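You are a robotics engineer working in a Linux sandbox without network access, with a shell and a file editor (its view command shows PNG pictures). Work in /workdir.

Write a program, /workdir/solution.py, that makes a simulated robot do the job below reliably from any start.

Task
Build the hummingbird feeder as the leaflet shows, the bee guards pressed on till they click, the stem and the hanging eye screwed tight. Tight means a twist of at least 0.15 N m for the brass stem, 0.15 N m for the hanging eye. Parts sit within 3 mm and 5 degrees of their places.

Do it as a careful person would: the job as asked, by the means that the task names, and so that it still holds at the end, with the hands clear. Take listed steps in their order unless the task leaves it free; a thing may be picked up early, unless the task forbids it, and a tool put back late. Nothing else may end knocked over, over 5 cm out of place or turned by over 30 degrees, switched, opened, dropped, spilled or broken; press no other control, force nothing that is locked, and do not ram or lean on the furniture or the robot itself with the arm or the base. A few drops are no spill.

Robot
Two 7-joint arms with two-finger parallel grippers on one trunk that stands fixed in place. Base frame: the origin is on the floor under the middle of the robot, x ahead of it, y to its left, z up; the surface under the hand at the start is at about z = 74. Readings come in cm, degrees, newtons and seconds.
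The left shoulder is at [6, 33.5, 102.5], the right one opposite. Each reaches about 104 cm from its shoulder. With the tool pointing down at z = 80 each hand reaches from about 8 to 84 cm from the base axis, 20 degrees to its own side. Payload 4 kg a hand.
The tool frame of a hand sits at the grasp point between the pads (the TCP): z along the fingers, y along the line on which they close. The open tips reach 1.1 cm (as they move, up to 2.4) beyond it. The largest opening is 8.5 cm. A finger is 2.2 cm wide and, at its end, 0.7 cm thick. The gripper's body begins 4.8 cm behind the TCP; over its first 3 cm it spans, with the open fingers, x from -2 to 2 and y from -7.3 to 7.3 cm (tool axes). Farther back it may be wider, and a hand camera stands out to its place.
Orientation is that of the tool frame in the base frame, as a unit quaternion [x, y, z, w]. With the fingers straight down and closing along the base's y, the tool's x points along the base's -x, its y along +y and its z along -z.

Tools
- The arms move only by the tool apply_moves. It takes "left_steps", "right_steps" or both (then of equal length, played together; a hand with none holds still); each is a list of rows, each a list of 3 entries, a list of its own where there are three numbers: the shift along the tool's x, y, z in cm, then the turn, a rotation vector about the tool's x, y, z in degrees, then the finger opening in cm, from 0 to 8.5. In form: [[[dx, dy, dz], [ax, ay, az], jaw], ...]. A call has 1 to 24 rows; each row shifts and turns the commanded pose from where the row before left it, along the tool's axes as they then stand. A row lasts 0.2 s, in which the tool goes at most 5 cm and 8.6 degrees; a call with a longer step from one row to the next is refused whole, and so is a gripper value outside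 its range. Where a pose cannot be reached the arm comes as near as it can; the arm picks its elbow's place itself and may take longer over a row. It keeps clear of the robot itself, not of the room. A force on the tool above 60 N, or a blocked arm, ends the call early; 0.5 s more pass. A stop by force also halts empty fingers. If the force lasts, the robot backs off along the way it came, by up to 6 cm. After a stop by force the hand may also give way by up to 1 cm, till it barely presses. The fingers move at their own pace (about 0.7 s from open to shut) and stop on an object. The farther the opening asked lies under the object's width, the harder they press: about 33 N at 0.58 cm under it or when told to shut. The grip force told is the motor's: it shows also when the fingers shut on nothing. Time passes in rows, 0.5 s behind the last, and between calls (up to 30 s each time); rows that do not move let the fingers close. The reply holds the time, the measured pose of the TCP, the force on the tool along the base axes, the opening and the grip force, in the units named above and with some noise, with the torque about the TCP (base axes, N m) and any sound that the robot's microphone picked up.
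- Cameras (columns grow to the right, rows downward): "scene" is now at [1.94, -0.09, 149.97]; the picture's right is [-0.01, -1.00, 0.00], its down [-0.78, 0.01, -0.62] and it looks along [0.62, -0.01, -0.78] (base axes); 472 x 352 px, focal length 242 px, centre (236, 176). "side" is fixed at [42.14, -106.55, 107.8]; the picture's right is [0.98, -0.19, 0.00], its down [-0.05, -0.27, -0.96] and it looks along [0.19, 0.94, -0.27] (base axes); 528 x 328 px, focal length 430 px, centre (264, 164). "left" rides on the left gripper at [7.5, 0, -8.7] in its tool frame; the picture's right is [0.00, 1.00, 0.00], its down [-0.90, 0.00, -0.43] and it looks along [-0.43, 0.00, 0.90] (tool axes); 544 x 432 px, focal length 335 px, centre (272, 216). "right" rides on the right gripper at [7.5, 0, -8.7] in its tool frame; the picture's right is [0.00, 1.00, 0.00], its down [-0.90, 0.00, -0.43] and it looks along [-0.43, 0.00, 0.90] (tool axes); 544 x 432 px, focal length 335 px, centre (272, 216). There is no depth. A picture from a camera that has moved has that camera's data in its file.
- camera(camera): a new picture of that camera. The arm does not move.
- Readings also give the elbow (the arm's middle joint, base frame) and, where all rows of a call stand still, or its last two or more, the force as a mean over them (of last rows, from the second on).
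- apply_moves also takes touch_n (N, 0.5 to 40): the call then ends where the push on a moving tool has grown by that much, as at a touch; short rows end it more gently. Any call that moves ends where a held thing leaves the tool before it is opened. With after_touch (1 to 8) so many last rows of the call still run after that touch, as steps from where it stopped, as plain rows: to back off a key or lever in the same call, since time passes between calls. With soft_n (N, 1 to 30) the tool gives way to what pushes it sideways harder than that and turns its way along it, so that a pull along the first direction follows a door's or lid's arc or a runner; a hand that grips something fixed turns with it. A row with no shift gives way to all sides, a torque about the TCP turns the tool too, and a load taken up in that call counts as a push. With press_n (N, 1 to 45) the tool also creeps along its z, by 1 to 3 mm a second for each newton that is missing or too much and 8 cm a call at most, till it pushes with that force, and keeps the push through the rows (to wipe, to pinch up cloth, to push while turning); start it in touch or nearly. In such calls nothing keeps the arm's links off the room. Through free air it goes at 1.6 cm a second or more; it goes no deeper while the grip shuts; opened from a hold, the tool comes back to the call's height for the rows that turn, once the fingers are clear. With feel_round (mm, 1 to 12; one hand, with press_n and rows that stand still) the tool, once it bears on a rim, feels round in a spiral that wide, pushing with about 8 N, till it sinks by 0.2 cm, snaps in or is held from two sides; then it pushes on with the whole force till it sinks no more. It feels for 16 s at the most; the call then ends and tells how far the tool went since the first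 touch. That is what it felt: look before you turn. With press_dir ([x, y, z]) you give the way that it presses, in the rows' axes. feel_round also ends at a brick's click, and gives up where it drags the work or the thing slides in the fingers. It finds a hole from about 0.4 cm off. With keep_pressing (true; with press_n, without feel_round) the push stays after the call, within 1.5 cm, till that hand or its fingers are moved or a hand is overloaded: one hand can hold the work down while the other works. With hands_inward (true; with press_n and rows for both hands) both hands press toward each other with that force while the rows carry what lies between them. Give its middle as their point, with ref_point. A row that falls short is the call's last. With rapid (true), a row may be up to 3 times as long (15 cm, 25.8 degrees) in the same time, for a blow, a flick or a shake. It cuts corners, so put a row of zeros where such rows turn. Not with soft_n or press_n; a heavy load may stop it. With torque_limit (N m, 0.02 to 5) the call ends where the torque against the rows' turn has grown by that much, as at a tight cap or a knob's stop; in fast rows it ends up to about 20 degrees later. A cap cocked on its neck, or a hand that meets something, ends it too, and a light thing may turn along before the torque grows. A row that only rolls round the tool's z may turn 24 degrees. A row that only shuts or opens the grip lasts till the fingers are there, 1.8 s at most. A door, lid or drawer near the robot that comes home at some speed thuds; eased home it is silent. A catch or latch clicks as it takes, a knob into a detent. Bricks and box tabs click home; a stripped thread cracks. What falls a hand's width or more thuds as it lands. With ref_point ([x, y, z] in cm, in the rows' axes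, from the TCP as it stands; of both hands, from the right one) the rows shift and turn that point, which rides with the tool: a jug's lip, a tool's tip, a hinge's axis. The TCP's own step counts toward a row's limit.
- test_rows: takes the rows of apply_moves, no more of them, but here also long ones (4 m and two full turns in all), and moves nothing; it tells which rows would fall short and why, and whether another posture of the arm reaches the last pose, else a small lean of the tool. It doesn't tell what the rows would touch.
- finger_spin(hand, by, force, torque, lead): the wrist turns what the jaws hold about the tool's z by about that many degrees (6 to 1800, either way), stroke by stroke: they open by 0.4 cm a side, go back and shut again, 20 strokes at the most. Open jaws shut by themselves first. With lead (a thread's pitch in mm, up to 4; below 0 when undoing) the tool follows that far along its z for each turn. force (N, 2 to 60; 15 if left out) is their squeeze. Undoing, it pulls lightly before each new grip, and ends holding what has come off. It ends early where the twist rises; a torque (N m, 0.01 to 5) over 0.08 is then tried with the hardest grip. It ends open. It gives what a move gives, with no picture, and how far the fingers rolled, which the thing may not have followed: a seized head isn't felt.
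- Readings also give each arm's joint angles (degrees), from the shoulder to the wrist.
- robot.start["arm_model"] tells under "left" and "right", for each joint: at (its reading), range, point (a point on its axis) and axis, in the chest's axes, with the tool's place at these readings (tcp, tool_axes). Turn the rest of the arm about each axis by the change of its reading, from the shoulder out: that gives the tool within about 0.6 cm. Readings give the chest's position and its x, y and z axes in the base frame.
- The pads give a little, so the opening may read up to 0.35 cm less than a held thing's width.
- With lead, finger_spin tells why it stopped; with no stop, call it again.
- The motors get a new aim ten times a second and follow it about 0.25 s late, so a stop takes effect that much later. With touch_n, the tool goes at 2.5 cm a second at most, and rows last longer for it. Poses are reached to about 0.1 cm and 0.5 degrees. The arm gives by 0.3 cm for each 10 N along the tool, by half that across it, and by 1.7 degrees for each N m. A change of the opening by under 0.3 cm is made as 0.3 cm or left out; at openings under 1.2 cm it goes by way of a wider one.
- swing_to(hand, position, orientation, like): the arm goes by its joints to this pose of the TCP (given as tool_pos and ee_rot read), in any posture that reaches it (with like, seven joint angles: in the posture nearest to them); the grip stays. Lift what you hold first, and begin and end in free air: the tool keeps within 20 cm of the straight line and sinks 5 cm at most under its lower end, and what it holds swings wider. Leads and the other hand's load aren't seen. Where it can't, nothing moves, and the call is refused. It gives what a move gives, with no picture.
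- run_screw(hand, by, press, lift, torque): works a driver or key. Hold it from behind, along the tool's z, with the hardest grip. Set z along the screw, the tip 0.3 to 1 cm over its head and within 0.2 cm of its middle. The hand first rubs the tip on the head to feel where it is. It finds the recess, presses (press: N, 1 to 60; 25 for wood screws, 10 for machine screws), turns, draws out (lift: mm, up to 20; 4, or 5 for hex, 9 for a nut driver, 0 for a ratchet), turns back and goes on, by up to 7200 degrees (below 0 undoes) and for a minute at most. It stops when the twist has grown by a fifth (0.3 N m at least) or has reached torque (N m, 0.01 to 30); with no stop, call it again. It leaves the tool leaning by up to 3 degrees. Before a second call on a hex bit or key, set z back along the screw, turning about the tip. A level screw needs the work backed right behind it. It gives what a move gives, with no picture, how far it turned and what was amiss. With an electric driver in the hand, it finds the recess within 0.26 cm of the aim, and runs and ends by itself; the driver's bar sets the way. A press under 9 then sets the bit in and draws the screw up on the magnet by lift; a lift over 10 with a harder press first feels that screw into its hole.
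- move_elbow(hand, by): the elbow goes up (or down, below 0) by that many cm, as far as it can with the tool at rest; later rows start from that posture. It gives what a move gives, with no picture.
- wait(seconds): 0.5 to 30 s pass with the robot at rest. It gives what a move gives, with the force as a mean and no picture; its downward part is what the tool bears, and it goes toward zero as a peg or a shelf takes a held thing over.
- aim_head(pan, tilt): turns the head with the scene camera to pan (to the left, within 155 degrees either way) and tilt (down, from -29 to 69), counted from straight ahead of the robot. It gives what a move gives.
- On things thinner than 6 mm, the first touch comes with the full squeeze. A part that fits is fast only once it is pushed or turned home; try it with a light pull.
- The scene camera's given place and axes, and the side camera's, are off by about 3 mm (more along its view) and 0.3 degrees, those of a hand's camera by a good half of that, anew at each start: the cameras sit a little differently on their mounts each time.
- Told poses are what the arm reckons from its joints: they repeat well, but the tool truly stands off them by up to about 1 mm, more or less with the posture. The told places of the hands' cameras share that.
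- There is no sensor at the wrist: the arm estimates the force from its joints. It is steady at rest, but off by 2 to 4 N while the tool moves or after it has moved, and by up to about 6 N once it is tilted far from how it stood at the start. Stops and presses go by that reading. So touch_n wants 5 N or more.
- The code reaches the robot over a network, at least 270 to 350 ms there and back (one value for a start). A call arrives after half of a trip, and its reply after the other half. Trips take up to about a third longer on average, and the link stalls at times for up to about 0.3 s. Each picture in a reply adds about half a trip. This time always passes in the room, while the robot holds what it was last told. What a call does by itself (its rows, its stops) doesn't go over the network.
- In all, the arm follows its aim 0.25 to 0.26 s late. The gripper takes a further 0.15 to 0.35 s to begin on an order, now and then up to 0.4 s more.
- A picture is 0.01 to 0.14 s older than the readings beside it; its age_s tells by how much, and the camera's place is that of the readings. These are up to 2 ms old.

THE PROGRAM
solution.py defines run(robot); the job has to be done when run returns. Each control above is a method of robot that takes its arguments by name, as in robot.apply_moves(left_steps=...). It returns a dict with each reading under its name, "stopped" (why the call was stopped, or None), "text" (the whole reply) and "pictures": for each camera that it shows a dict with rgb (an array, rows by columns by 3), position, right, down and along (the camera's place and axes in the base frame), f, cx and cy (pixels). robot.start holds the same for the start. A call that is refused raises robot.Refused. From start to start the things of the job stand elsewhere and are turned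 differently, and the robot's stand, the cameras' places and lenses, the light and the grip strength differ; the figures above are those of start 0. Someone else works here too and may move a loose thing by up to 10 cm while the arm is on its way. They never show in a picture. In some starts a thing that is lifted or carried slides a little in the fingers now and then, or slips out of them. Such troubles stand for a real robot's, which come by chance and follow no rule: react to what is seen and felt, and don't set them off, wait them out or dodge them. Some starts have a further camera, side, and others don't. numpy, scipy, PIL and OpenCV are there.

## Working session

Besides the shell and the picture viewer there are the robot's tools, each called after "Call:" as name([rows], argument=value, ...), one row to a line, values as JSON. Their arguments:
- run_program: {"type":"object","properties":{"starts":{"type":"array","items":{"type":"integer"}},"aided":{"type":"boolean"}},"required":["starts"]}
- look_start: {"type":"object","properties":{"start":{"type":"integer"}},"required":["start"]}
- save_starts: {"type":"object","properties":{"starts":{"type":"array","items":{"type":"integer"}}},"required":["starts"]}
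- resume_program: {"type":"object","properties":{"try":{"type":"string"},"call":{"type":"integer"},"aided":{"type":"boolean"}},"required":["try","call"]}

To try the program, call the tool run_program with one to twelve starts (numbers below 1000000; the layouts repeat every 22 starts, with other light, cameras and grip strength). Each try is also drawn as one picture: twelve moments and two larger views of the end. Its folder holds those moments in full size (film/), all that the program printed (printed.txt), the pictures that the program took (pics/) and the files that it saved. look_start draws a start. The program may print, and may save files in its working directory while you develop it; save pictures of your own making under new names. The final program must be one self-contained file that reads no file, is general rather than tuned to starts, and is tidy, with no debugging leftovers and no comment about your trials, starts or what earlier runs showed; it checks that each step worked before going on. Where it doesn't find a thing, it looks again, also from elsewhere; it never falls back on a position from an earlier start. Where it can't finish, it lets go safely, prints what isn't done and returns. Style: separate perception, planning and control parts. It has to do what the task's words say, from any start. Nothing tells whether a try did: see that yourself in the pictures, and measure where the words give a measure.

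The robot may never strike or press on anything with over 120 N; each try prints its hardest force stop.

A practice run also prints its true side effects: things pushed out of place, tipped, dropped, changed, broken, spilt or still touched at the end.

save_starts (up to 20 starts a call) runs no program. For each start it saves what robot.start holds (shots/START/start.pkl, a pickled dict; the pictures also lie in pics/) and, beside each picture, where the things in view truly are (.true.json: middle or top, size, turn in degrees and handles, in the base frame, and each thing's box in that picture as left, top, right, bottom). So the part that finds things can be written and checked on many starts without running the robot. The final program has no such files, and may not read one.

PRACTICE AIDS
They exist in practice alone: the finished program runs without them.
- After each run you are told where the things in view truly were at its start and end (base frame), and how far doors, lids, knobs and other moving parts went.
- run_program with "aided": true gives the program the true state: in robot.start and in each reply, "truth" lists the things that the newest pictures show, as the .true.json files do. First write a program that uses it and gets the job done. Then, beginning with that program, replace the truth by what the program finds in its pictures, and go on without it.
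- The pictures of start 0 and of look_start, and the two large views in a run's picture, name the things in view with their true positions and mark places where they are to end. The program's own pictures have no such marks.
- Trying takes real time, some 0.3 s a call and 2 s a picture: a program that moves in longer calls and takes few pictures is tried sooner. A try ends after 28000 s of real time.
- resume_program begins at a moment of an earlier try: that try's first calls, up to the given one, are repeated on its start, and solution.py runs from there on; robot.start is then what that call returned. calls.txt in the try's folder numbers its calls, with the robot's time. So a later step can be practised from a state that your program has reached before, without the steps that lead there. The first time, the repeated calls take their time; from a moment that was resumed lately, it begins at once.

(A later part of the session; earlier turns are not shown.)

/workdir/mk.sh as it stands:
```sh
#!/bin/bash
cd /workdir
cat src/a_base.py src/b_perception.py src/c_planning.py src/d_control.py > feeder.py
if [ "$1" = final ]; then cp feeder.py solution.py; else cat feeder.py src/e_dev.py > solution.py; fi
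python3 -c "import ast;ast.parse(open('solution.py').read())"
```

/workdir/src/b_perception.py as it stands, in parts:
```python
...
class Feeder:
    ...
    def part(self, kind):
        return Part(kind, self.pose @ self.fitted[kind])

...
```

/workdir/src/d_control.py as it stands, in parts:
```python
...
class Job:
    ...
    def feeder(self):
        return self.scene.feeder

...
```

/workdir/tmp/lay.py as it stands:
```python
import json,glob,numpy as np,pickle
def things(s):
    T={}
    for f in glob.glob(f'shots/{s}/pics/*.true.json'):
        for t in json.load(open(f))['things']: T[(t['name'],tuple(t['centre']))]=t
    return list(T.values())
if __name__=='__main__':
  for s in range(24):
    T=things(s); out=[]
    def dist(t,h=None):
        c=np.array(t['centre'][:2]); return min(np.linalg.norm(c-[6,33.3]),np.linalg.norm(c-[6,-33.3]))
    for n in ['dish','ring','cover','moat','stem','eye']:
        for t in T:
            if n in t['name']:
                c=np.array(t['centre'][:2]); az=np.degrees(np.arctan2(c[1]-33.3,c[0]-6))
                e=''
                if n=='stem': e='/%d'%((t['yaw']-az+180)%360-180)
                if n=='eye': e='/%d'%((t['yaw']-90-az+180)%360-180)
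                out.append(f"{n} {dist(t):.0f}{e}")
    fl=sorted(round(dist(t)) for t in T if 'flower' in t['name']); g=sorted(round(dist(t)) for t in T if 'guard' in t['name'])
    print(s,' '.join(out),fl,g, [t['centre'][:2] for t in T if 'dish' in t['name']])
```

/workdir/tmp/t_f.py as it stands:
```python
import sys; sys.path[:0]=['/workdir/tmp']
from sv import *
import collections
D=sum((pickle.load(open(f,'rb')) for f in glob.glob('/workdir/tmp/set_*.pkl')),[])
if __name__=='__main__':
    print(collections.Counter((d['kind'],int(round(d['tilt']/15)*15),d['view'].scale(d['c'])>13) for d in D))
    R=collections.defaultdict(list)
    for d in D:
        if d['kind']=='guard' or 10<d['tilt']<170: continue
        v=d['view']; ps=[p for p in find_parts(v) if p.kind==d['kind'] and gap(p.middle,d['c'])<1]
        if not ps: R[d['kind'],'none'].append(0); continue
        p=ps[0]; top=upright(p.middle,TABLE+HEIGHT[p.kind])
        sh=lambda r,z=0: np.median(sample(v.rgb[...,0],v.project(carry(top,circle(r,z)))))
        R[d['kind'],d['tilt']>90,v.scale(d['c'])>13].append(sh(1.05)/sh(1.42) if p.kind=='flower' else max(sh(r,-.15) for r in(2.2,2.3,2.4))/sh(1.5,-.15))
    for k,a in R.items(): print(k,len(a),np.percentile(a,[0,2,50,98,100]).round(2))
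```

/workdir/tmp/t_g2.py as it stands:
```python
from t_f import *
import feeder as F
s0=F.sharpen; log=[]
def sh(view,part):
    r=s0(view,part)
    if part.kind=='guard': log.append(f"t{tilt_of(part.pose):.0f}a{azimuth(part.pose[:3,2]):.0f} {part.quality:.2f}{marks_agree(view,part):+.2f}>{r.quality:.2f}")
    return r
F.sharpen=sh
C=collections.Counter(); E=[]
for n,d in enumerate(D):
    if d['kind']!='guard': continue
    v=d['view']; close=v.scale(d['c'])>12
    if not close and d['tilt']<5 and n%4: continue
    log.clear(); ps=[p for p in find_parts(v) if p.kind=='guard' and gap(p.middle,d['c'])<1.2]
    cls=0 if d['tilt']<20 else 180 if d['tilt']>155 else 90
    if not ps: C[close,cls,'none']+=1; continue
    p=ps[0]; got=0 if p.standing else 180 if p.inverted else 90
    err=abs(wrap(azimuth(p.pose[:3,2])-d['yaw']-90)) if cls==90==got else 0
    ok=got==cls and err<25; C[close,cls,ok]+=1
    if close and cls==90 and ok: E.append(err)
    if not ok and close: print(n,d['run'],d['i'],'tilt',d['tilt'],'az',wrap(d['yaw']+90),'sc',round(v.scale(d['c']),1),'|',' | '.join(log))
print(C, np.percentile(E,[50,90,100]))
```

```bash
cd /workdir; sed -n 380,720p src/d_control.py; cat src/e_dev.py
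```

```text
        plan = plan_push(self.arms.values(), self.scene, away_from)
        if plan is None:
            raise Trouble("no way to push the feeder")
        hand, start, push = plan
        arm = self.use(hand)
        self.travel(arm, shift(4 * Z) @ start, OPEN)
        if arm.feel(start, 8)["stopped"]:
            raise Trouble("the fingers met something beside the perch")
        arm.feel(shift(push + 1.3 * unit(push)) @ start, 15)
        self.feeder.pose = shift(place_of(arm.pose) - place_of(start) - 1.3 * unit(push)) @ self.feeder.pose
        self.feeder.pose = at_height(self.feeder.pose, TABLE)
        back = shift(-unit(push)) @ arm.aim
        arm.move(back, shift(6 * Z) @ back)
        self.find_feeder()

    def retrieve(self, kind):
        """Looks for a lost part on and beside the feeder: on its seat it is entered, from elsewhere it is rescued."""
        views = self.look_round()
        for port in self.feeder.free_ports(kind):
            self.feeder.add(kind, port=port)
            if sum(self.feeder.shows(view, kind, port) for view in views) >= 3:
                self.unfinished = kind, port
                return
            self.feeder.drop(kind, port)
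        stray = find_stray(self.scene, views, kind)
        if stray:
            self.rescue(stray)

    def fetch(self, kind):
        """Gets a part into a hand so that it can be fitted, after standing it up or bringing it nearer."""
        self.search(kind)
        parts = self.scene.likeliest(kind)
        if not parts:
            raise Obstructed(f"no {NAME[kind]} is to be seen")
        for _ in range(6):
            arm, purpose = self.take(parts)
            if purpose == "fit" and (kind == "dish" or plan_seating(arm, self.scene)):
                return arm
            parts = [self.put_down(arm)]
        raise Obstructed(f"no fit grip on the {NAME[kind]}")

    # ---- fitting

    def place_dish(self):
        """Clears a site between the arms and stands the dish on it."""
        self.search("dish")
        for dish in self.scene.known("dish")[:1]:
            self.site, in_the_way = plan_site(self.scene, dish)
            for part in in_the_way:
                self.put_down(self.take([part])[0])
            if gap(self.site, dish.middle) > 1:
                self.put_down(self.fetch("dish"), self.site)
        self.scene.note(self.look_over(self.site))
        for dish in self.scene.known("dish"):
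            if gap(self.site, dish.middle) < 2:
                self.scene.remove(dish)
                self.scene.feeder = Feeder(dish.middle)
                return
        raise Trouble("the dish isn't on its site")

    def line_up(self, arm):
        """Brings the held part near its seat and sights both; gives the seated tool pose and the port."""
        load = arm.load
        for _ in range(3):
            plan = plan_seating(arm, self.scene)
            if plan is None:
                break
            seated, port = plan
            self.travel(arm, plan_hover(arm, self.scene, seated, self.feeder.marks(port)))
            view = arm.look()
            if has_slid(view, arm.held) or abs(arm.width - load.width) > 0.28:
                raise Trouble(f"the {NAME[load.kind]} has slid in the fingers")
            view = view.behind(arm.held)
            if not self.feeder.follow(view):
                raise Trouble("the feeder isn't where it was")
            target = self.feeder.place if port is None else self.feeder.port_place(view, port)
            miss = (target - place_of(seated @ load.pose)) * [1, 1, 0]
            if np.linalg.norm(miss) < 1:
                return shift(miss) @ seated, port
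        raise Obstructed(f"the {NAME[load.kind]} can't be brought over its place")

    def insert(self, arm, seated):
        """Lowers the held part till it rests; where it catches on the way in, it is felt into place."""
        kind = arm.load.kind
        rest = shift(SHORT_OF_SEAT.get(kind, 0) * Z) @ seated
        entry = shift((ENTRY[kind] - SEAT[kind] + 0.6) * Z) @ seated
        arm.move(at_height(entry, max(arm.pose[2, 3], entry[2, 3])), entry)
        for _ in range(2):
            arm.settle(entry)
            arm.feel(shift(-(0.5 if kind in THREAD_TRAVEL else 0.25) * Z) @ rest, 11, 0.15)
            if arm.pose[2, 3] > rest[2, 3] + 0.3:
                arm.feel_round()
            if arm.pose[2, 3] < rest[2, 3] + 0.3:
                return
            arm.move(at_height(arm.aim, entry[2, 3]))
        raise Trouble(f"the {NAME[kind]} doesn't go on")

    def put_on(self, kind):
        arm = self.fetch(kind)
        seated, port = self.line_up(arm)
        self.insert(arm, seated)
        self.feeder.add(kind, arm.held.pose, port)
        self.unfinished = kind, port
        if kind in THREAD_TRAVEL:
            arm.load = None
            self.stroke(arm, arm.aim, TURNING_GRIP[kind][1])
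        else:
            arm.let_go()
            arm.rise(7)
            self.confirm(kind, port)

    def confirm(self, kind, port):
        """Checks in a picture, and if need be in more, that a part is on its seat."""
        for yaw in (0, 90, -90) if kind in BIG else (None, 90, -90):
            view = self.arm.look() if yaw is None else self.look_over(self.feeder.place, 22, yaw or None)
            if self.feeder.shows(view, kind, port):
                return
        self.feeder.drop(kind, port)
        self.unfinished = None
        raise Trouble(f"the {NAME[kind]} isn't seen on its place")

    def press_home(self, port):
        """Presses a guard down with the shut fingertips, harder each time, till it has clicked."""
        arm = self.arm
        pose = plan_press(arm, self.scene, port)
        if pose is None:
            raise Obstructed("no way to press the bee guard")
        self.travel(arm, shift(1.2 * Z) @ pose, SHUT)
        arm.settle(shift(1.2 * Z) @ pose)
        for force in SNAP_FORCES:
            arm.feel(shift(-(force * GIVE + 0.6) * Z) @ pose, force, 0.11)
            if self.link.clicked:
                break
        home = self.link.clicked or abs(arm.pose[2, 3] - pose[2, 3]) < 0.1
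        self.link.clicked = False
        arm.rise(4)
        if not home:
            raise Trouble("the bee guard didn't click")

    def install(self, kind):
        """Puts a part on and makes it fast; after trouble it goes on from where the part is found."""
        if self.unfinished:
            self.confirm(*self.unfinished)
        elif self.scene.missing(kind):
            self.retrieve(kind)
        if not self.unfinished:
            self.put_on(kind)
        if kind == "guard":
            self.press_home(self.unfinished[1])
        elif kind in THREAD_TRAVEL:
            self.screw_down(kind)
            {"stem": self.tighten_stem, "eye": self.tighten_eye}[kind]()
        self.unfinished = None

    # ---- screwing

    def stroke(self, arm, start, opening):
        """Grips at a pose, gives half a turn under a light push, lets go and turns back."""
        arm.jaw = opening
        turns = [turn(Z, angle, place_of(start)) @ start for angle in np.linspace(0, -180, 22)]
        closing = [start] * 2 if arm.width > opening - 0.5 else []
        poses = closing + [shift(-0.4 * Z * bool(closing)) @ pose for pose in turns] + [turns[-1]] + turns[::-1]
        jaws = ([opening, SHUT] if closing else []) + [SHUT] * (len(turns) + 1) + [opening] * len(turns)
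        if arm.play(poses, jaws)["stopped"]:
            raise Trouble("a turn was stopped")

    def turning_pose(self, kind):
        """The pose on the feeder's axis in which the working hand, turned as it is, grips the part on top."""
        return upright(self.feeder.place, TABLE + TURNING_GRIP[kind][0]) @ tool_pose(split(self.arm.aim[None])[1][0])

    def reach_over(self, kind):
        """Brings the open fingers round the stem's collar or the eye's ring, unless they are there."""
        arm = self.arm
        if np.linalg.norm(place_of(arm.pose) - place_of(self.turning_pose(kind))) > 2.5:
            view = self.find_feeder()
            if kind == "eye":
                self.feeder.find_eye(view)
            arm = self.arm
            pose = plan_turning_grip(arm, self.feeder, kind)
            if pose is None:
                raise Obstructed(f"no way to turn the {NAME[kind]}")
            self.travel(arm, shift(5 * Z) @ pose, TURNING_GRIP[kind][1])
            if arm.feel(pose, 9)["stopped"]:
                raise Trouble(f"the fingers met the {NAME[kind]}")
        return arm

    def sight_feeder(self, arm):
        view = arm.look()
        if not self.feeder.follow(view):
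            raise Trouble("the feeder isn't to be seen")
        return view

    def screw_down(self, kind):
        """Turns a part down its thread till the whole feeder has twice turned along with it."""
        arm = self.reach_over(kind)
        dragged = 0
        for _ in range(14):
            spin = azimuth(self.feeder.pose[:3, 0])
            self.sight_feeder(arm)
            dragged += abs(wrap(azimuth(self.feeder.pose[:3, 0]) - spin, 72)) > 10
            if dragged == 2:
                return
            self.stroke(arm, self.turning_pose(kind), TURNING_GRIP[kind][1])

    def hold_down(self, arm):
        """Has the other hand press the cover down with its shut fingertips, while this one looks on."""
        holder = self.other(arm)
        if not self.feeder.find_ports(self.sight_feeder(arm)):
            raise Trouble("the cover's ports aren't to be seen")
        pose = plan_hold(holder, arm, self.scene)
        if pose is None:
            raise Obstructed("no way to hold the feeder")
        self.travel(holder, pose @ shift(-12 * Z), SHUT)
        holder.settle(shift(2.5 * Z) @ pose)
        holder.feel(shift(-0.6 * Z) @ pose, 6)
        if abs(holder.pose[2, 3] - pose[2, 3]) > 0.5:
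            raise Trouble("the holding fingers didn't meet the cover")
        holder.feel(shift(-HOLD_FORCE * GIVE * Z) @ holder.aim, 1.5 * HOLD_FORCE)
        self.feeder.follow(arm.look())

    def wrench(self, arm, kind, swing, opening):
        """Grips, swings about the feeder's axis and lets go; tells whether the twist was enough."""
        arm.grip(SHUT)
        arm.play(self.arc(arm, swing, 2.7), torque_limit=0.6)
        twist = arm.twist_released(opening)
        print(f"The {NAME[kind]} took a twist of {twist:.2f} N m.")
        return twist >= TIGHT[kind]

    def arc(self, arm, swing, step):
        count = int(np.ceil(abs(swing) / step))
        return [turn(Z, -swing * (row + 1) / count, self.feeder.place) @ arm.aim for row in range(count)]

    def back_off(self, arm, height):
        arm.rise(height)
        holder = self.other(arm)
        holder.rise(3)
        holder.move(holder.aim @ shift(-10 * Z))

    def tighten_stem(self):
        """Tightens the stem by its nut; the fingers slip over its corners, so swings of different length are tried."""
        arm = self.arm
        arm.move(at_height(arm.aim, TABLE + 21))
        self.hold_down(arm)
        swings = (42, 51, 60, 33, 46, 55)
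        start = plan_nut_grip(arm, self.other(arm), self.scene, max(swings))
        if start is None:
            raise Obstructed("no way to grip the stem's nut")
        self.travel(arm, shift(12 * Z) @ start, NUT_OPENING)
        arm.settle(shift(3 * Z) @ start)
        arm.feel(start, 10)
        verdicts = []
        for swing in swings:
            verdicts.append(self.wrench(arm, "stem", swing, NUT_OPENING))
            if len(verdicts) > 1 and any(verdicts):
                return self.back_off(arm, 12)
            arm.play(self.arc(arm, wrap(azimuth(arm.aim[:3, 1]) - azimuth(start[:3, 1])), 7))
        raise Trouble("the brass stem isn't tight")

    def tighten_eye(self):
        arm = self.reach_over("eye")
        self.hold_down(arm)
        for swing in (28, 17, 17, 17, 17, 17):
            arm.settle(self.turning_pose("eye"))
            if self.wrench(arm, "eye", swing, TURNING_GRIP["eye"][1]):
                return self.back_off(arm, 5)
        raise Trouble("the hanging eye isn't tight")

    # ---- the whole

    def free_hand(self, arm):
        """Puts down what a hand holds, or else opens it a little and draws it up."""
        if arm.load:
            self.put_down(arm)
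        elif arm.pose[2, 3] < TABLE + 22:
            arm.grip(max(arm.jaw, min(arm.width + 1.5, OPEN)))
            with suppress(Trouble):
                arm.rise(8)

    def withdraw(self):
        """Takes both hands home, empty; a part for which no place is found is lowered where it is."""
        for arm in (self.arm, self.other(self.arm)):
            with suppress(Trouble):
                self.free_hand(arm)
            with suppress(Trouble):
                if arm.load:
                    arm.feel(shift(-lowest(arm.pose, arm.boxes) * Z) @ arm.aim, 7)
                    arm.let_go()
                    arm.rise(10)
                self.park(arm)

    def recover(self, trouble):
        """Empties the hands, draws them clear, looks again at what may have changed, and moves the feeder if need be."""
        for arm in (self.arm, self.other(self.arm)):
            self.free_hand(arm)
        self.scene.note(self.look_over(place_of(self.arm.pose)))
        if self.feeder:
            self.find_feeder()
            if isinstance(trouble, Obstructed) and self.feeder.count("ring"):
                self.push_feeder()

    def attempt(self, step, *arguments):
        last, self.pushed = None, False
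        for _ in range(10):
            try:
                if last:
                    self.recover(last)
                return step(*arguments)
            except Trouble as trouble:
                print(f"Trouble: {trouble}.")
                last = trouble
        raise last

    def steps(self):
        yield "the nectar dish set in place", self.place_dish, ()
        for kind in ("ring", "cover", "stem", *5 * ["flower"], *5 * ["guard"], "moat", "eye"):
            way = "screwed tight" if kind in THREAD_TRAVEL else "pressed on" if kind == "guard" else "put on"
            yield f"{NAME[kind]} {way}", self.install, (kind,)

    def build(self):
        left = list(self.steps())
        try:
            self.first_look()
            while left:
                self.attempt(left[0][1], *left[0][2])
                left.pop(0)
            print("The feeder is built.")
        except Trouble:
            print("Not done: " + ", ".join(step[0] for step in left) + ".")
        self.withdraw()


def run(robot):
    Job(robot).build()


# ---- development only
import pickle, sys, time, traceback
np.set_printoptions(suppress=True, precision=2, linewidth=200)
_LOG = open("log.txt", "w"); _SHOTS = []; _N = [0]; _JOB = []
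_KIND = {'nectar dish':'dish','perch ring':'ring','feeder cover':'cover','flower':'flower','bee guard':'guard','ant moat':'moat','brass stem':'stem','hanging eye':'eye'}
_print = print
def log(*a): _print(*a, file=_LOG, flush=True)
def print(*a): _print(_N[0], *a); log('>>>', *a)
def _stack():
    f = sys._getframe(2); names = []
    while f:
        n = f.f_code.co_name
        if n not in ('call', 'play', 'wrapped', 'attempt', 'build', 'run', '<module>', 'picture', '<listcomp>', '_call') and 'self' in f.f_locals and isinstance(f.f_locals['self'], (Job, Arm)): names.append(n)
        f = f.f_back
    return '.'.join(names[::-1])
_call0 = Link.call
def _call(self, name, **k):
    _N[0] += 1
    try: r = _call0(self, name, **k)
    except Trouble as t: log(_N[0], _stack(), name, 'REFUSED', t); _N[0] -= 1; raise
    R = self.readings
    if name == 'camera':
        h = k['camera']; arm = _JOB[0].arms.get(h)
        pic = dict(r['pictures'][h]); pic['rgb'] = cv2.imencode('.png', pic['rgb'])[1]
        _SHOTS.append(dict(n=_N[0], tag=_stack(), cam=h, pic=pic, truth=r.get('truth'), tool=arm.pose, width=arm.width, table=arm.table, mount=arm.mount_error,
                           load=arm.load and (arm.load.kind, arm.load.pose), feeder=_JOB[0].feeder and (_JOB[0].feeder.pose.copy(), dict(_JOB[0].feeder.fitted), list(_JOB[0].feeder.ports))))
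        log(_N[0], _stack(), 'shot', len(_SHOTS) - 1)
    else:
        h = k.get('hand') or ('left' if 'left_steps' in k else 'right' if 'right_steps' in k else _JOB[0].arm.hand)
        arm = _JOB[0].arms[h]; lean, yaw = split(arm.pose[None])
        extra = ' | '.join(l[:70] for l in r['text'].split('\n') if l and not l.startswith(('left_', 'right_', 'chest', 'head pan', 'time')) and 'joints allow' not in l)
        log(_N[0], _stack(), f"{R['time']:.0f}s", h[0], len(k.get(h + '_steps', ())), place_of(arm.pose), f'y{yaw[0]:.0f} l{np.degrees(np.linalg.norm(lean)):.1f}', 'w', arm.width, 'F', np.round(arm.reading('wrist_force')).astype(int), 'M', arm.reading('moment')[2], 'q', np.round(arm.joints).astype(int), extra)
    return r
Link.call = _call
def _truth(kind, p):
    T = [t for t in (_JOB[0].link.readings.get('truth') or []) if _KIND.get(t['name']) == kind]
    if not T: return ''
    t = min(T, key=lambda t: gap(t['centre'], p)); return f"true {t['centre']} yaw {t['yaw']} tilt {t['tilt']} err {(np.asarray(p) - t['centre'])[:2]}"
def _trace(owner, name, show):
    f = globals()[name] if owner is None else getattr(owner, name)
    def wrapped(*a, **k):
        t = time.process_time(); r = f(*a, **k); text = show(r, *a)
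        if text is not None: log('     ', name, f'({time.process_time() - t:.1f})', text)
        return r
    if owner is None: globals()[name] = wrapped
    else: setattr(owner, name, wrapped)
def _p(part): return f'{part.kind} {part.middle} t{tilt_of(part.pose):.0f} q{part.quality:.2f} {_truth(part.kind, part.middle)}'
def _t(pose):
    if pose is None: return 'None'
    lean, yaw = split(pose[None]); return f'{place_of(pose)} y{yaw[0]:.0f} l{np.degrees(np.linalg.norm(lean)):.0f}'
_trace(Job, 'sight', lambda r, *a: _p(r))
_trace(Job, 'first_look', lambda r, j: f'{[a.mount_error for a in j.arms.values()]} foreign {len(j.scene.foreign)}\n' + '\n'.join('         ' + _p(p) for p in j.scene.loose))
_trace(None, "plan_grasp", lambda r, arms, part, s: f'{part.kind} ' + (f'{r.hand} {r.purpose} {r.cost:.1f} {_t(r.pose)}' if r else 'None'))
_trace(None, 'plan_site', lambda r, *a: f'{r[0]} {[p.kind for p in r[1]]}')
_trace(None, 'plan_seating', lambda r, *a: f'{_t(r[0])} port {r[1]}' if r else 'None')
for _n in ('plan_put_down', 'plan_hold', 'plan_nut_grip'): _trace(None, _n, lambda r, *a: _t(r))
_trace(None, 'measure_held', lambda r, v, part: 'None' if r is None else f'shift {place_of(r) - place_of(part.pose)} ' + _p(Part(part.kind, r)))
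_trace(Feeder, 'follow', lambda r, f, v: f"{r} {f.place[:2]} spin {azimuth(f.pose[:3, 0]):.1f} {_truth('dish', f.place)}")
_trace(Feeder, 'centre_on_brass', lambda r, f, *a: None if r else 'no')
_trace(Feeder, 'find_ports', lambda r, f, v: f"{r} spin {azimuth(f.pose[:3, 0]):.1f} {_truth('cover', f.place)}")
_trace(Feeder, 'port_place', lambda r, f, v, port: f"{r} off {r - f.seat('cover', port)[:3, 3] - PORT_TOP * Z}")
_trace(Feeder, 'shows', lambda r, f, v, kind, port: f"{kind} {r} {_truth(kind, place_of(f.seat(kind, port)))}")
def run(robot):
    job = Job(robot); _JOB.append(job); t = time.time()
    try: job.build()
    except Exception: log(traceback.format_exc()); _print(traceback.format_exc()[-700:])
    finally:
        pickle.dump(_SHOTS, open('shots.pkl', 'wb')); _print(f"{_N[0]} calls, {job.link.readings['time']:.0f} s robot, {time.time() - t:.0f} s real")
_trace(None, 'find_stray', lambda r, *a: 'None' if r is None else _p(r) + f' bottom {r.bottom:.2f}')
_trace(None, 'plan_push', lambda r, *a: 'None' if r is None else f'{r[0]} {_t(r[1])} {r[2]}')
# practice only: let go of parts on purpose, or aim beside the seat, to exercise the recoveries
_DROP, _AIM_OFF = 0.33, 0.25
_RNG = []; _ARMED = []; _DONE = {}
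def _rng():
    if not _RNG: _RNG.append(np.random.RandomState(int(abs(_JOB[0].link.robot.start['left_tool_pos'][0] * 1000 + _JOB[0].link.robot.start['pictures']['left']['rgb'].sum())) % 2**31))
    return _RNG[0]
_line_up0, _play0 = Job.line_up, Arm.play
def _line_up(self, arm):
    key = (arm.load.kind, self.feeder.count(arm.load.kind))
    if key not in _DONE and _rng().rand() < _DROP: _ARMED.append(1)
    _DONE[key] = 1
    try: seated, port = _line_up0(self, arm)
    finally: _ARMED.clear()
    if arm.load.kind in ON_PORT and _rng().rand() < 0.4: seated = shift(_AIM_OFF * heading(_rng().rand() * 360)) @ seated; log('      aim off')
    return seated, port
def _play(self, poses, jaws=None, **options):
    if _ARMED and self.load and not options:
        near = [i for i, p in enumerate(poses) if gap(place_of(p @ self.load.pose), _JOB[0].feeder.place) < 11 + RADIUS[self.load.kind]]
        if near:
            i = _rng().choice(near); _ARMED.clear(); load, self.load = self.load, None
            poses = list(poses[:i + 1]) + [poses[i]] * 2; j = max(0, i - 2)
            _play0(self, poses, [SHUT] * j + [load.release + 1] * (len(poses) - j)); self.grip(SHUT)
            log('      DROPPED', load.kind, 'from', place_of(poses[i] @ load.pose), 'feeder', _JOB[0].feeder.place)
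            raise Trouble(f'TEST drop of the {load.kind}')
    return _play0(self, poses, jaws, **options)
Job.line_up, Arm.play = _line_up, _play
```

```bash
cd /workdir; ./mk.sh; cat tmp/mockall.sh; (time bash tmp/mockall.sh) 2>&1 | tail -40
```

```text
cd /workdir; (timeout 570 python3 tmp/mock.py 0 1 2 3 4 5 6 7 8 9 10 > tmp/o1.txt 2>&1 &  timeout 570 python3 tmp/mock.py 11 12 13 14 15 16 17 18 19 20 21 > tmp/o2.txt 2>&1; wait); cat tmp/o1.txt tmp/o2.txt | sed 's/swing left; //g;s/swing right; //g;s/The feeder is built./OK/' | cut -c1-300
    arm, purpose = self.take(parts)
                   ~~~~~~~~~^^^^^^^
  File "/workdir/feeder.py", line 1780, in take
    parts = [self.sight(arm, expected)]
             ~~~~~~~~~~^^^^^^^^^^^^^^^
  File "/workdir/tmp/mock.py", line 58, in sight
    part.pose=resting(part.kind,part.middle,*( (0,azimuth(part.pose[:3,0])) if part.standing else (SIDEWAYS_TILT[part.kind],azimuth(part.pose[:3,2]))))
                                                                                                   ^^^^^^^^^^^^^
NameError: name 'SIDEWAYS_TILT' is not defined
Traceback (most recent call last):
  File "/workdir/tmp/mock.py", line 84, in <module>
    for s in (map(int,sys.argv[1:]) if sys.argv[1:] else range(22)): play(s)
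                                                                     ~~~~^^^
  File "/workdir/tmp/mock.py", line 80, in play
    t=time.time(); job.build()
                   ~~~~~~~~~^^
  File "/workdir/feeder.py", line 2161, in build
    self.attempt(left[0][1], *left[0][2])
    ~~~~~~~~~~~~^^^^^^^^^^^^^^^^^^^^^^^^^
  File "/workdir/feeder.py", line 2144, in attempt
    return step(*arguments)
  File "/workdir/feeder.py", line 1984, in install
    self.put_on(kind)
    ~~~~~~~~~~~^^^^^^
  File "/workdir/feeder.py", line 1936, in put_on
    arm = self.fetch(kind)
  File "/workdir/feeder.py", line 1873, in fetch
    arm, purpose = self.take(parts)
                   ~~~~~~~~~^^^^^^^
  File "/workdir/feeder.py", line 1780, in take
    parts = [self.sight(arm, expected)]
             ~~~~~~~~~~^^^^^^^^^^^^^^^
  File "/workdir/tmp/mock.py", line 58, in sight
    part.pose=resting(part.kind,part.middle,*( (0,azimuth(part.pose[:3,0])) if part.standing else (SIDEWAYS_TILT[part.kind],azimuth(part.pose[:3,2]))))
                                                                                                   ^^^^^^^^^^^^^
NameError: name 'SIDEWAYS_TILT' is not defined

real	0m3.514s
user	0m6.736s
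sys	0m0.137s
```

```bash
cd /workdir; python3 - <<'E'
s=open('tmp/mock.py').read()
s=s.replace("SIDEWAYS_TILT[part.kind]","FALLEN_TILTS[part.kind][0]")
open('tmp/mock.py','w').write(s)
E
grep -n "SIDEWAYS" -r tmp/*.py | head; (time bash tmp/mockall.sh) 2>&1 | tail -40
```

```text
tmp/e4.py:12:('''SIDEWAYS_TILT = {"stem": 95.4, "eye": 103, "guard": 90, "moat": 90, "flower": 90}''',
tmp/e4.py:13: '''SIDEWAYS_TILT = {"stem": 95.4, "eye": 103, "guard": 90, "moat": 86.4, "flower": 79}'''),
tmp/e4.py:43:('''    return [(0, spin) for spin in spins] + [(SIDEWAYS_TILT[kind], direction) for direction in tipped]''',
tmp/e4.py:45:            + [(SIDEWAYS_TILT[kind], direction) for direction in tipped])'''),
tmp/e6.py:7:('''SIDEWAYS_TILT = {"stem": 95.4, "eye": 103, "guard": 90, "moat": 86.4, "flower": 79}''',
tmp/mock.py:52:                p=sc.CELLS[(free_radius(sc,sc.CELLS.reshape(-1,3)).reshape(sc.room.shape)>RADIUS[kind]+4)&(sc.room>14)]; m.notes.append('added '+kind); sc.loose.append(Part(kind,resting(kind,p[np.random.RandomState(0).randint(len(p))],SIDEWAYS_TILT[kind]*(kind in THREAD_TRAVEL))))
0 354 2757 14s [57. -1.] stem:raise40; hold -101/-90; flower:fit15; eye:bring0; eye:raise45; hold -96/-96; OK
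1 353 2702 14s [53. -1.] stem:raise40; hold -101/-90; guard:fit15; guard:fit8; eye:bring0; eye:raise45; hold -96/-96; OK
2 354 2746 16s [62.1 -1.2] stem:bring0; stem:raise40; hold -101/-90; guard:fit15; guard:fit15; guard:fit8; guard:fit15; eye:bring0; eye:raise45; hold -96/-96; OK
3 343 2711 14s [46. -3.] cover:fit15; stem:raise40; hold -101/-90; flower:fit8; guard:fit8; moat:fit15; eye:raise45; hold -95/-84; OK; swing left
4 363 2820 14s [49.  1.] stem:raise40; hold -101/-90; flower:fit8; guard:fit15; guard:fit15; eye:bring0; eye:raise45; hold -95/-84; OK; swing left
5 359 2696 15s [50.  5.] cover:fit8; stem:raise40; hold -101/-90; guard:fit15; eye:raise45; hold -95/-84; OK
6 343 2690 14s [45.9  5.1] stem:bring0; stem:raise40; hold -101/-90; guard:fit15; moat:fit15; eye:raise45; hold -95/-84; OK; swing left
7 375 2878 13s [46.  5.] stem:bring19; stem:raise40; hold -101/-90; flower:fit8; flower:fit8; flower:fit15; guard:fit8; moat:fit15; eye:bring0; eye:raise45; hold -95/-84; OK; swing left
8 351 2737 14s [49.5 -0.9] stem:bring40; stem:raise40; hold -101/-90; flower:fit15; flower:bring32; eye:raise45; hold -95/-84; OK; swing left
9 344 2729 14s [44.  4.] stem:raise40; dish:fit8; cover:fit8; hold -101/-90; guard:fit8; moat:fit15; eye:raise45; hold -95/-84; OK
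10 369 2818 16s [48.  0.] stem:raise40; hold 112/90; flower:fit8; flower:bring24; guard:fit15; guard:bring32; eye:raise45; hold 51/72; OK; swing right
11 366 2847 15s [50. -2.] stem:bring0; stem:raise40; hold -101/-90; flower:fit8; moat:fit15; eye:bring15; eye:raise45; hold -96/-96; OK
12 364 2847 14s [49.  2.] dish:fit8; stem:raise40; hold -101/-90; flower:fit8; guard:bring24; moat:fit15; eye:raise45; hold -95/-84; OK; swing left
13 356 2821 12s [49. -2.] stem:raise40; hold -101/-90; flower:fit15; guard:bring24; guard:fit8; eye:raise45; hold -96/-96; OK
14 377 2917 14s [41.  3.] stem:bring0; stem:raise40; hold -100/-78; guard:fit15; guard:fit8; guard:bring24; eye:bring0; eye:raise45; hold -95/-84; OK
15 354 2766 15s [50.  0.] stem:bring15; stem:raise40; hold -101/-90; flower:fit8; flower:fit8; eye:raise45; hold -96/-96; OK
16 362 2754 16s [48. -2.] stem:raise40; hold -101/-90; guard:bring24; eye:raise45; hold -96/-96; OK; swing left
Traceback (most recent call last):
  File "/workdir/tmp/mock.py", line 84, in <module>
    for s in (map(int,sys.argv[1:]) if sys.argv[1:] else range(22)): play(s)
                                                                     ~~~~^^^
  File "/workdir/tmp/mock.py", line 80, in play
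    t=time.time(); job.build()
                   ~~~~~~~~~^^
  File "/workdir/feeder.py", line 2159, in build
    self.first_look()
    ~~~~~~~~~~~~~~~^^
  File "/workdir/tmp/mock.py", line 52, in first_look
    p=sc.CELLS[(free_radius(sc,sc.CELLS.reshape(-1,3)).reshape(sc.room.shape)>RADIUS[kind]+4)&(sc.room>14)]; m.notes.append('added '+kind); sc.loose.append(Part(kind,resting(kind,p[np.random.RandomState(0).randint(len(p))],SIDEWAYS_TILT[kind]*(kind in THREAD_TRAVEL))))
                                                                                                                                                                                                                               ^^^^^^^^^^^^^
NameError: name 'SIDEWAYS_TILT' is not defined

real	2m40.879s
user	4m6.090s
sys	0m2.106s
```

```bash
cd /workdir; sed -i 's/SIDEWAYS_TILT\[kind\]/FALLEN_TILTS.get(kind,(0,))[0]/' tmp/mock.py; (python3 tmp/mock.py 17 18 19 20 21 | sed 's/swing left; //g;s/swing right; //g;s/The feeder is built./OK/' | cut -c1-300) & (cd tmp; timeout 500 python3 t_f.py 2>&1 | tail -25); wait; cat tmp/t_stray.py
```

```text
Counter({('guard', 0, np.False_): 187, ('flower', 0, np.False_): 136, ('guard', 0, np.True_): 105, ('flower', 0, np.True_): 85, ('guard', 90, np.True_): 39, ('moat', 0, np.False_): 24, ('guard', 90, np.False_): 19, ('moat', 0, np.True_): 14, ('guard', 180, np.True_): 4, ('guard', 165, np.False_): 4, ('flower', 180, np.True_): 2, ('flower', 180, np.False_): 2, ('guard', 135, np.False_): 2, ('guard', 135, np.True_): 2, ('guard', 165, np.True_): 1})
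('moat', False, np.False_) 17 [1.75 1.84 2.35 2.72 2.72]
('flower', False, np.False_) 119 [1.01 1.01 1.07 1.28 1.44]
('flower', False, np.True_) 85 [1.   1.02 1.05 1.11 1.12]
('flower', True, np.True_) 2 [1.52 1.52 1.6  1.68 1.68]
('flower', True, np.False_) 2 [1.21 1.21 1.29 1.36 1.37]
('moat', False, np.True_) 13 [2.52 2.52 2.76 3.42 3.47]
('flower', 'none') 17 [0. 0. 0. 0. 0.]
('moat', 'none') 8 [0. 0. 0. 0. 0.]
import sys,time; sys.path[:0]=['/workdir/tmp']
from rp import *
KIND={'nectar dish':'dish','perch ring':'ring','feeder cover':'cover','flower':'flower','bee guard':'guard','ant moat':'moat','brass stem':'stem','hanging eye':'eye'}
def episodes(run,S):
    L=open(f'/workdir/runs/{run}/log.txt').read().split('\n')
    idx=[i for i,s in enumerate(S) if 'look_round' in s['tag']]
    for k in range(0,len(idx)-3,4):
        four=idx[k:k+4]; f=feeder_of(S[four[0]])
        kind=next(k for k in('ring','cover','stem','flower','guard','moat','eye') if f.count(k)<COUNT[k])
        yield four,kind
def setup(run,S,four):
    job=job_at(run,S[four[0]]['n']-1,S); views=[view(S[i],S) for i in four]; places=[]
    job.scene.feeder=feeder_of(S[four[0]])
    for v in views: job.feeder.follow(v); places.append(job.feeder.place.copy())
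    m=np.median(places,axis=0); job.feeder.pose=shift(m-job.feeder.place)@job.feeder.pose
    for v,p in zip(views,places): v.eye+=(m-p)*(gap(m,p)<0.6)
    job.scene.loose=[p for p in job.scene.loose if job.feeder.room_to(p)>0]
    return job,views
if __name__=='__main__':
  for run in sys.argv[1:]:
    S=load(run); last=None
    for four,kind in episodes(run,S):
        f=feeder_of(S[four[0]])
        T={tuple(t['centre']):t for i in four for t in S[i]['truth'] if KIND.get(t['name'])==kind}
        T=[t for t in T.values() if gap(t['centre'],f.place)<19 and not(t['tilt']%180<3 and abs(gap(t['centre'],f.place)-5.1)<0.4 and kind in ON_PORT and t['centre'][2]>78)]
        key=(kind,[np.round(t['centre']).tolist() for t in T[:1]])
        if key==last: continue
        last=key
        job,views=setup(run,S,four); t0=time.time(); p=find_stray(job.scene,views,kind); t1=time.time()
        tr=[(t['centre'],t['tilt'],round(gap(t['centre'],f.place),1)) for t in T[:2]]
        if p is None: print(run[4:],four[0],kind,'None',tr); continue
        g=plan_grasp(job.arms.values(),p,job.scene,hemmed_in=True)
        print(run[4:],four[0],kind,p.middle,f't{tilt_of(p.pose):.0f} q{p.quality:.2f} b{p.bottom-74:.1f}',str(tr).replace('np.float64',''),g and f'cost {g.cost:.1f} w{g.handle.width} l{tilt_of(g.pose@turn(X,180)):.0f}',f'{t1-t0:.0f}s {time.time()-t1:.0f}s',flush=True)Traceback (most recent call last):
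  File "/workdir/tmp/mock.py", line 84, in <module>
    for s in (map(int,sys.argv[1:]) if sys.argv[1:] else range(22)): play(s)
                                                                     ~~~~^^^
  File "/workdir/tmp/mock.py", line 80, in play
    t=time.time(); job.build()
                   ~~~~~~~~~^^
  File "/workdir/feeder.py", line 2159, in build
    self.first_look()
    ~~~~~~~~~~~~~~~^^
  File "/workdir/tmp/mock.py", line 52, in first_look
    p=sc.CELLS[(free_radius(sc,sc.CELLS.reshape(-1,3)).reshape(sc.room.shape)>RADIUS[kind]+4)&(sc.room>14)]; m.notes.append('added '+kind); sc.loose.append(Part(kind,resting(kind,p[np.random.RandomState(0).randint(len(p))],FALLEN_TILTS.get(kind,(0,))[0]*(kind in THREAD_TRAVEL))))
                                                                                                                                                                      ~~~~~~~^^^^^^^^^^^^^^^^^^^^^^^^^^^^^^^^^^^^^^^^^^^^^^^^^^^^^^^^^^^^^^^^^^^^^^^^^^^^^^^^^^^^^^^^^^^^^^^^^^^^^^^^^
TypeError: resting() missing 1 required positional argument: 'direction'
```

```bash
cd /workdir; sed -i 's/FALLEN_TILTS.get(kind,(0,))\[0\]\*(kind in THREAD_TRAVEL))/FALLEN_TILTS.get(kind,(0,))[0]*(kind in THREAD_TRAVEL),0)/' tmp/mock.py; (python3 tmp/mock.py 17 18 19 20 21 | sed 's/swing left; //g;s/swing right; //g;s/The feeder is built./OK/' | cut -c1-300) & (cd tmp; cat t_f.py; timeout 500 python3 t_g2.py 2>&1 | tail -25); wait; sed -n 40,60p tmp/mock.py | cut -c1-260
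```

```text
import sys; sys.path[:0]=['/workdir/tmp']
from sv import *
import collections
D=sum((pickle.load(open(f,'rb')) for f in glob.glob('/workdir/tmp/set_*.pkl')),[])
if __name__=='__main__':
    print(collections.Counter((d['kind'],int(round(d['tilt']/15)*15),d['view'].scale(d['c'])>13) for d in D))
    R=collections.defaultdict(list)
    for d in D:
        if d['kind']=='guard' or 10<d['tilt']<170: continue
        v=d['view']; ps=[p for p in find_parts(v) if p.kind==d['kind'] and gap(p.middle,d['c'])<1]
        if not ps: R[d['kind'],'none'].append(0); continue
        p=ps[0]; top=upright(p.middle,TABLE+HEIGHT[p.kind])
        sh=lambda r,z=0: np.median(sample(v.rgb[...,0],v.project(carry(top,circle(r,z)))))
        R[d['kind'],d['tilt']>90,v.scale(d['c'])>13].append(sh(1.05)/sh(1.42) if p.kind=='flower' else max(sh(r,-.15) for r in(2.2,2.3,2.4))/sh(1.5,-.15))
    for k,a in R.items(): print(k,len(a),np.percentile(a,[0,2,50,98,100]).round(2))
24 027_start13 85 tilt 134 az -65.0 sc 14.9 | t0a0 0.81-1.00>0.69 | t180a0 0.81-0.99>0.69 | t90a-144 0.75-0.00>0.75 | t90a-51 0.82-0.97>0.70 | t90a40 0.76-0.00>0.76 | t90a40 0.77-0.00>0.77
48 027_start13 139 tilt 90 az -92.0 sc 17.1 | t0a0 0.68-0.78>0.44 | t180a0 0.72-0.95>0.61 | t90a78 0.81-0.00>0.81 | t90a-104 0.75-0.00>0.75 | t90a-104 0.75-0.00>0.75 | t90a-85 0.76-0.00>0.76
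51 027_start13 142 tilt 90 az -83.0 sc 14.7 | t0a0 0.79-1.00>0.67 | t180a0 0.87-1.00>0.75 | t90a94 0.84+0.95>0.95 | t90a93 0.84+0.94>0.95 | t90a-86 0.84-0.35>0.80 | t90a-87 0.84-0.31>0.80
101 027_start14 243 tilt 90 az -38.0 sc 16.6 | t0a0 0.66-1.00>0.41 | t180a0 0.69-1.00>0.57 | t90a-31 0.86-0.00>0.86 | t90a145 0.87-0.00>0.87 | t90a145 0.87-0.00>0.87 | t90a145 0.88-0.00>0.88
103 027_start14 246 tilt 90 az -76.0 sc 14.5 | t0a0 0.87-1.00>0.75 | t180a0 0.90-1.00>0.78 | t90a104 0.90+0.07>0.91 | t90a104 0.90+0.07>0.91 | t90a-77 0.90-0.78>0.81 | t90a-76 0.90-0.78>0.81
105 027_start14 251 tilt 90 az -69.0 sc 16.7 | t0a0 0.68-1.00>0.42 | t180a0 0.73-1.00>0.61 | t90a107 0.88-0.00>0.88 | t90a107 0.89-0.00>0.89 | t90a-71 0.81-0.00>0.81 | t90a-65 0.79-0.00>0.79
231 026_start2 92 tilt 90 az 141.0 sc 16.7 | t0a0 0.63-0.75>0.41 | t180a0 0.69-0.93>0.58 | t90a-43 0.84-0.00>0.84 | t90a137 0.79-0.00>0.79 | t90a137 0.79-0.00>0.79 | t90a137 0.79-0.00>0.79
233 026_start2 95 tilt 90 az 116.0 sc 14.6 | t0a0 0.81-1.00>0.69 | t180a0 0.86-1.00>0.74 | t90a-64 0.83+0.97>0.95 | t90a-65 0.84+0.96>0.95 | t90a116 0.85-0.22>0.82 | t90a115 0.84-0.24>0.81
235 026_start2 98 tilt 90 az 115.0 sc 16.9 | t0a0 0.70-0.90>0.44 | t180a0 0.78-0.97>0.66 | t90a-64 0.91+0.00>0.91 | t90a115 0.84-0.00>0.84 | t90a115 0.84-0.00>0.84 | t90a116 0.84-0.00>0.84
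333 027_start17 125 tilt 90 az -90.0 sc 14.4 | t0a0 0.86-1.00>0.74 | t180a0 0.89-1.00>0.77 | t90a90 0.90+0.51>0.96 | t90a90 0.90+0.51>0.96 | t90a-90 0.91-0.67>0.83 | t90a-90 0.91-0.67>0.83
Counter({(np.True_, 0, True): 107, (np.False_, 0, True): 29, (np.False_, 90, False): 19, (np.True_, 90, np.True_): 18, (np.False_, 0, 'none'): 14, (np.True_, 90, 'none'): 13, (np.True_, 90, np.False_): 10, (np.True_, 180, True): 3, (np.True_, 180, 'none'): 3, (np.False_, 180, 'none'): 3, (np.False_, 90, 'none'): 1, (np.False_, 90, np.True_): 1, (np.True_, 0, 'none'): 1}) [1.7  4.58 7.21]
17 367 2859 17s [45. -1.] added guard; stem:bring0; stem:raise40; hold -101/-90; flower:fit8; flower:bring32; guard:fit15; moat:fit8; eye:raise45; hold -95/-84; OK; swing left
18 361 2737 16s [54.  6.] stem:bring15; stem:raise40; hold -101/-90; flower:fit15; eye:raise45; hold -96/-96; OK
19 375 2877 17s [43.  6.] stem:bring0; stem:raise40; hold -101/-90; flower:fit8; moat:bring24; eye:raise45; hold -95/-84; OK
20 340 2662 12s [46. -6.] stem:bring0; stem:raise40; hold -101/-90; flower:fit8; moat:fit8; eye:raise45; hold -95/-84; OK; swing left
21 366 2813 16s [50.  0.] stem:bring0; stem:raise40; hold -101/-90; flower:fit15; flower:fit8; moat:bring32; eye:raise45; hold -95/-84; OK; swing left
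        T=s.job.arms[camera].pose@inverse(s.tool0); p=dict(s.pic); p['position']=carry(T,p['position'])
        for n in('right','down','along'): p[n]=T[:3,:3]@p[n]
        s.calls+=1
        return {'pictures':{camera:p},'text':''}
def play(seed):
    st=pickle.load(open(f'shots/{seed}/start.pkl','rb')); m=Mock(st); job=Job(m); m.bind(job)
    parts=parts_of(seed); sc=job.scene
    def first_look():
        for a in job.sweep(False): a.table=np.array([130,160,120.])
        sc.loose=list(parts); C=sc.CELLS; sc.viewed[:]=True; sc.bare=(C[...,0]>23)&(C[...,0]<100)&(abs(C[...,1])<72); sc.finish_chart()
        for kind in COUNT:
            while sc.missing(kind):
                p=sc.CELLS[(free_radius(sc,sc.CELLS.reshape(-1,3)).reshape(sc.room.shape)>RADIUS[kind]+4)&(sc.room>14)]; m.notes.append('added '+kind); sc.loose.append(Part(kind,resting(kind,p[np.random.RandomState(0).randint(len(p))],FALLEN_TILTS.get(kind,(0,
    job.first_look=first_look
    sc.note=lambda v: list(sc.loose)
    def sight(arm,part):
        m.calls+=1
        if part not in sc.loose: sc.loose.append(part)
        part.pose=resting(part.kind,part.middle,*( (0,azimuth(part.pose[:3,0])) if part.standing else (FALLEN_TILTS[part.kind][0],azimuth(part.pose[:3,2]))))
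        return part
    job.sight=sight
```

```bash
cd /workdir; python3 - <<'E'
s=open('src/e_dev.py').read()
i=s.index('# practice only: let go of parts')
open('src/e_dev.py','w').write(s[:i]); open('src/f_drop.py','w').write(s[i:])
open('mk.sh','w').write('''#!/bin/bash
cd /workdir
cat src/a_base.py src/b_perception.py src/c_planning.py src/d_control.py > feeder.py
case "$1" in
 final) cp feeder.py solution.py;;
 drop) cat feeder.py src/e_dev.py src/f_drop.py > solution.py;;
 *) cat feeder.py src/e_dev.py > solution.py;;
esac
python3 -c "import ast;ast.parse(open('solution.py').read())"
''')
E
./mk.sh; tail -3 solution.py; cp -r src tmp/src_ctx8a; df -h /workdir | tail -1
```

```text
        pickle.dump(_SHOTS, open('shots.pkl', 'wb')); _print(f"{_N[0]} calls, {job.link.readings['time']:.0f} s robot, {time.time() - t:.0f} s real")
_trace(None, 'find_stray', lambda r, *a: 'None' if r is None else _p(r) + f' bottom {r.bottom:.2f}')
_trace(None, 'plan_push', lambda r, *a: 'None' if r is None else f'{r[0]} {_t(r[1])} {r[2]}')
/dev/vda        252G  3.7G   78G   5% /
```

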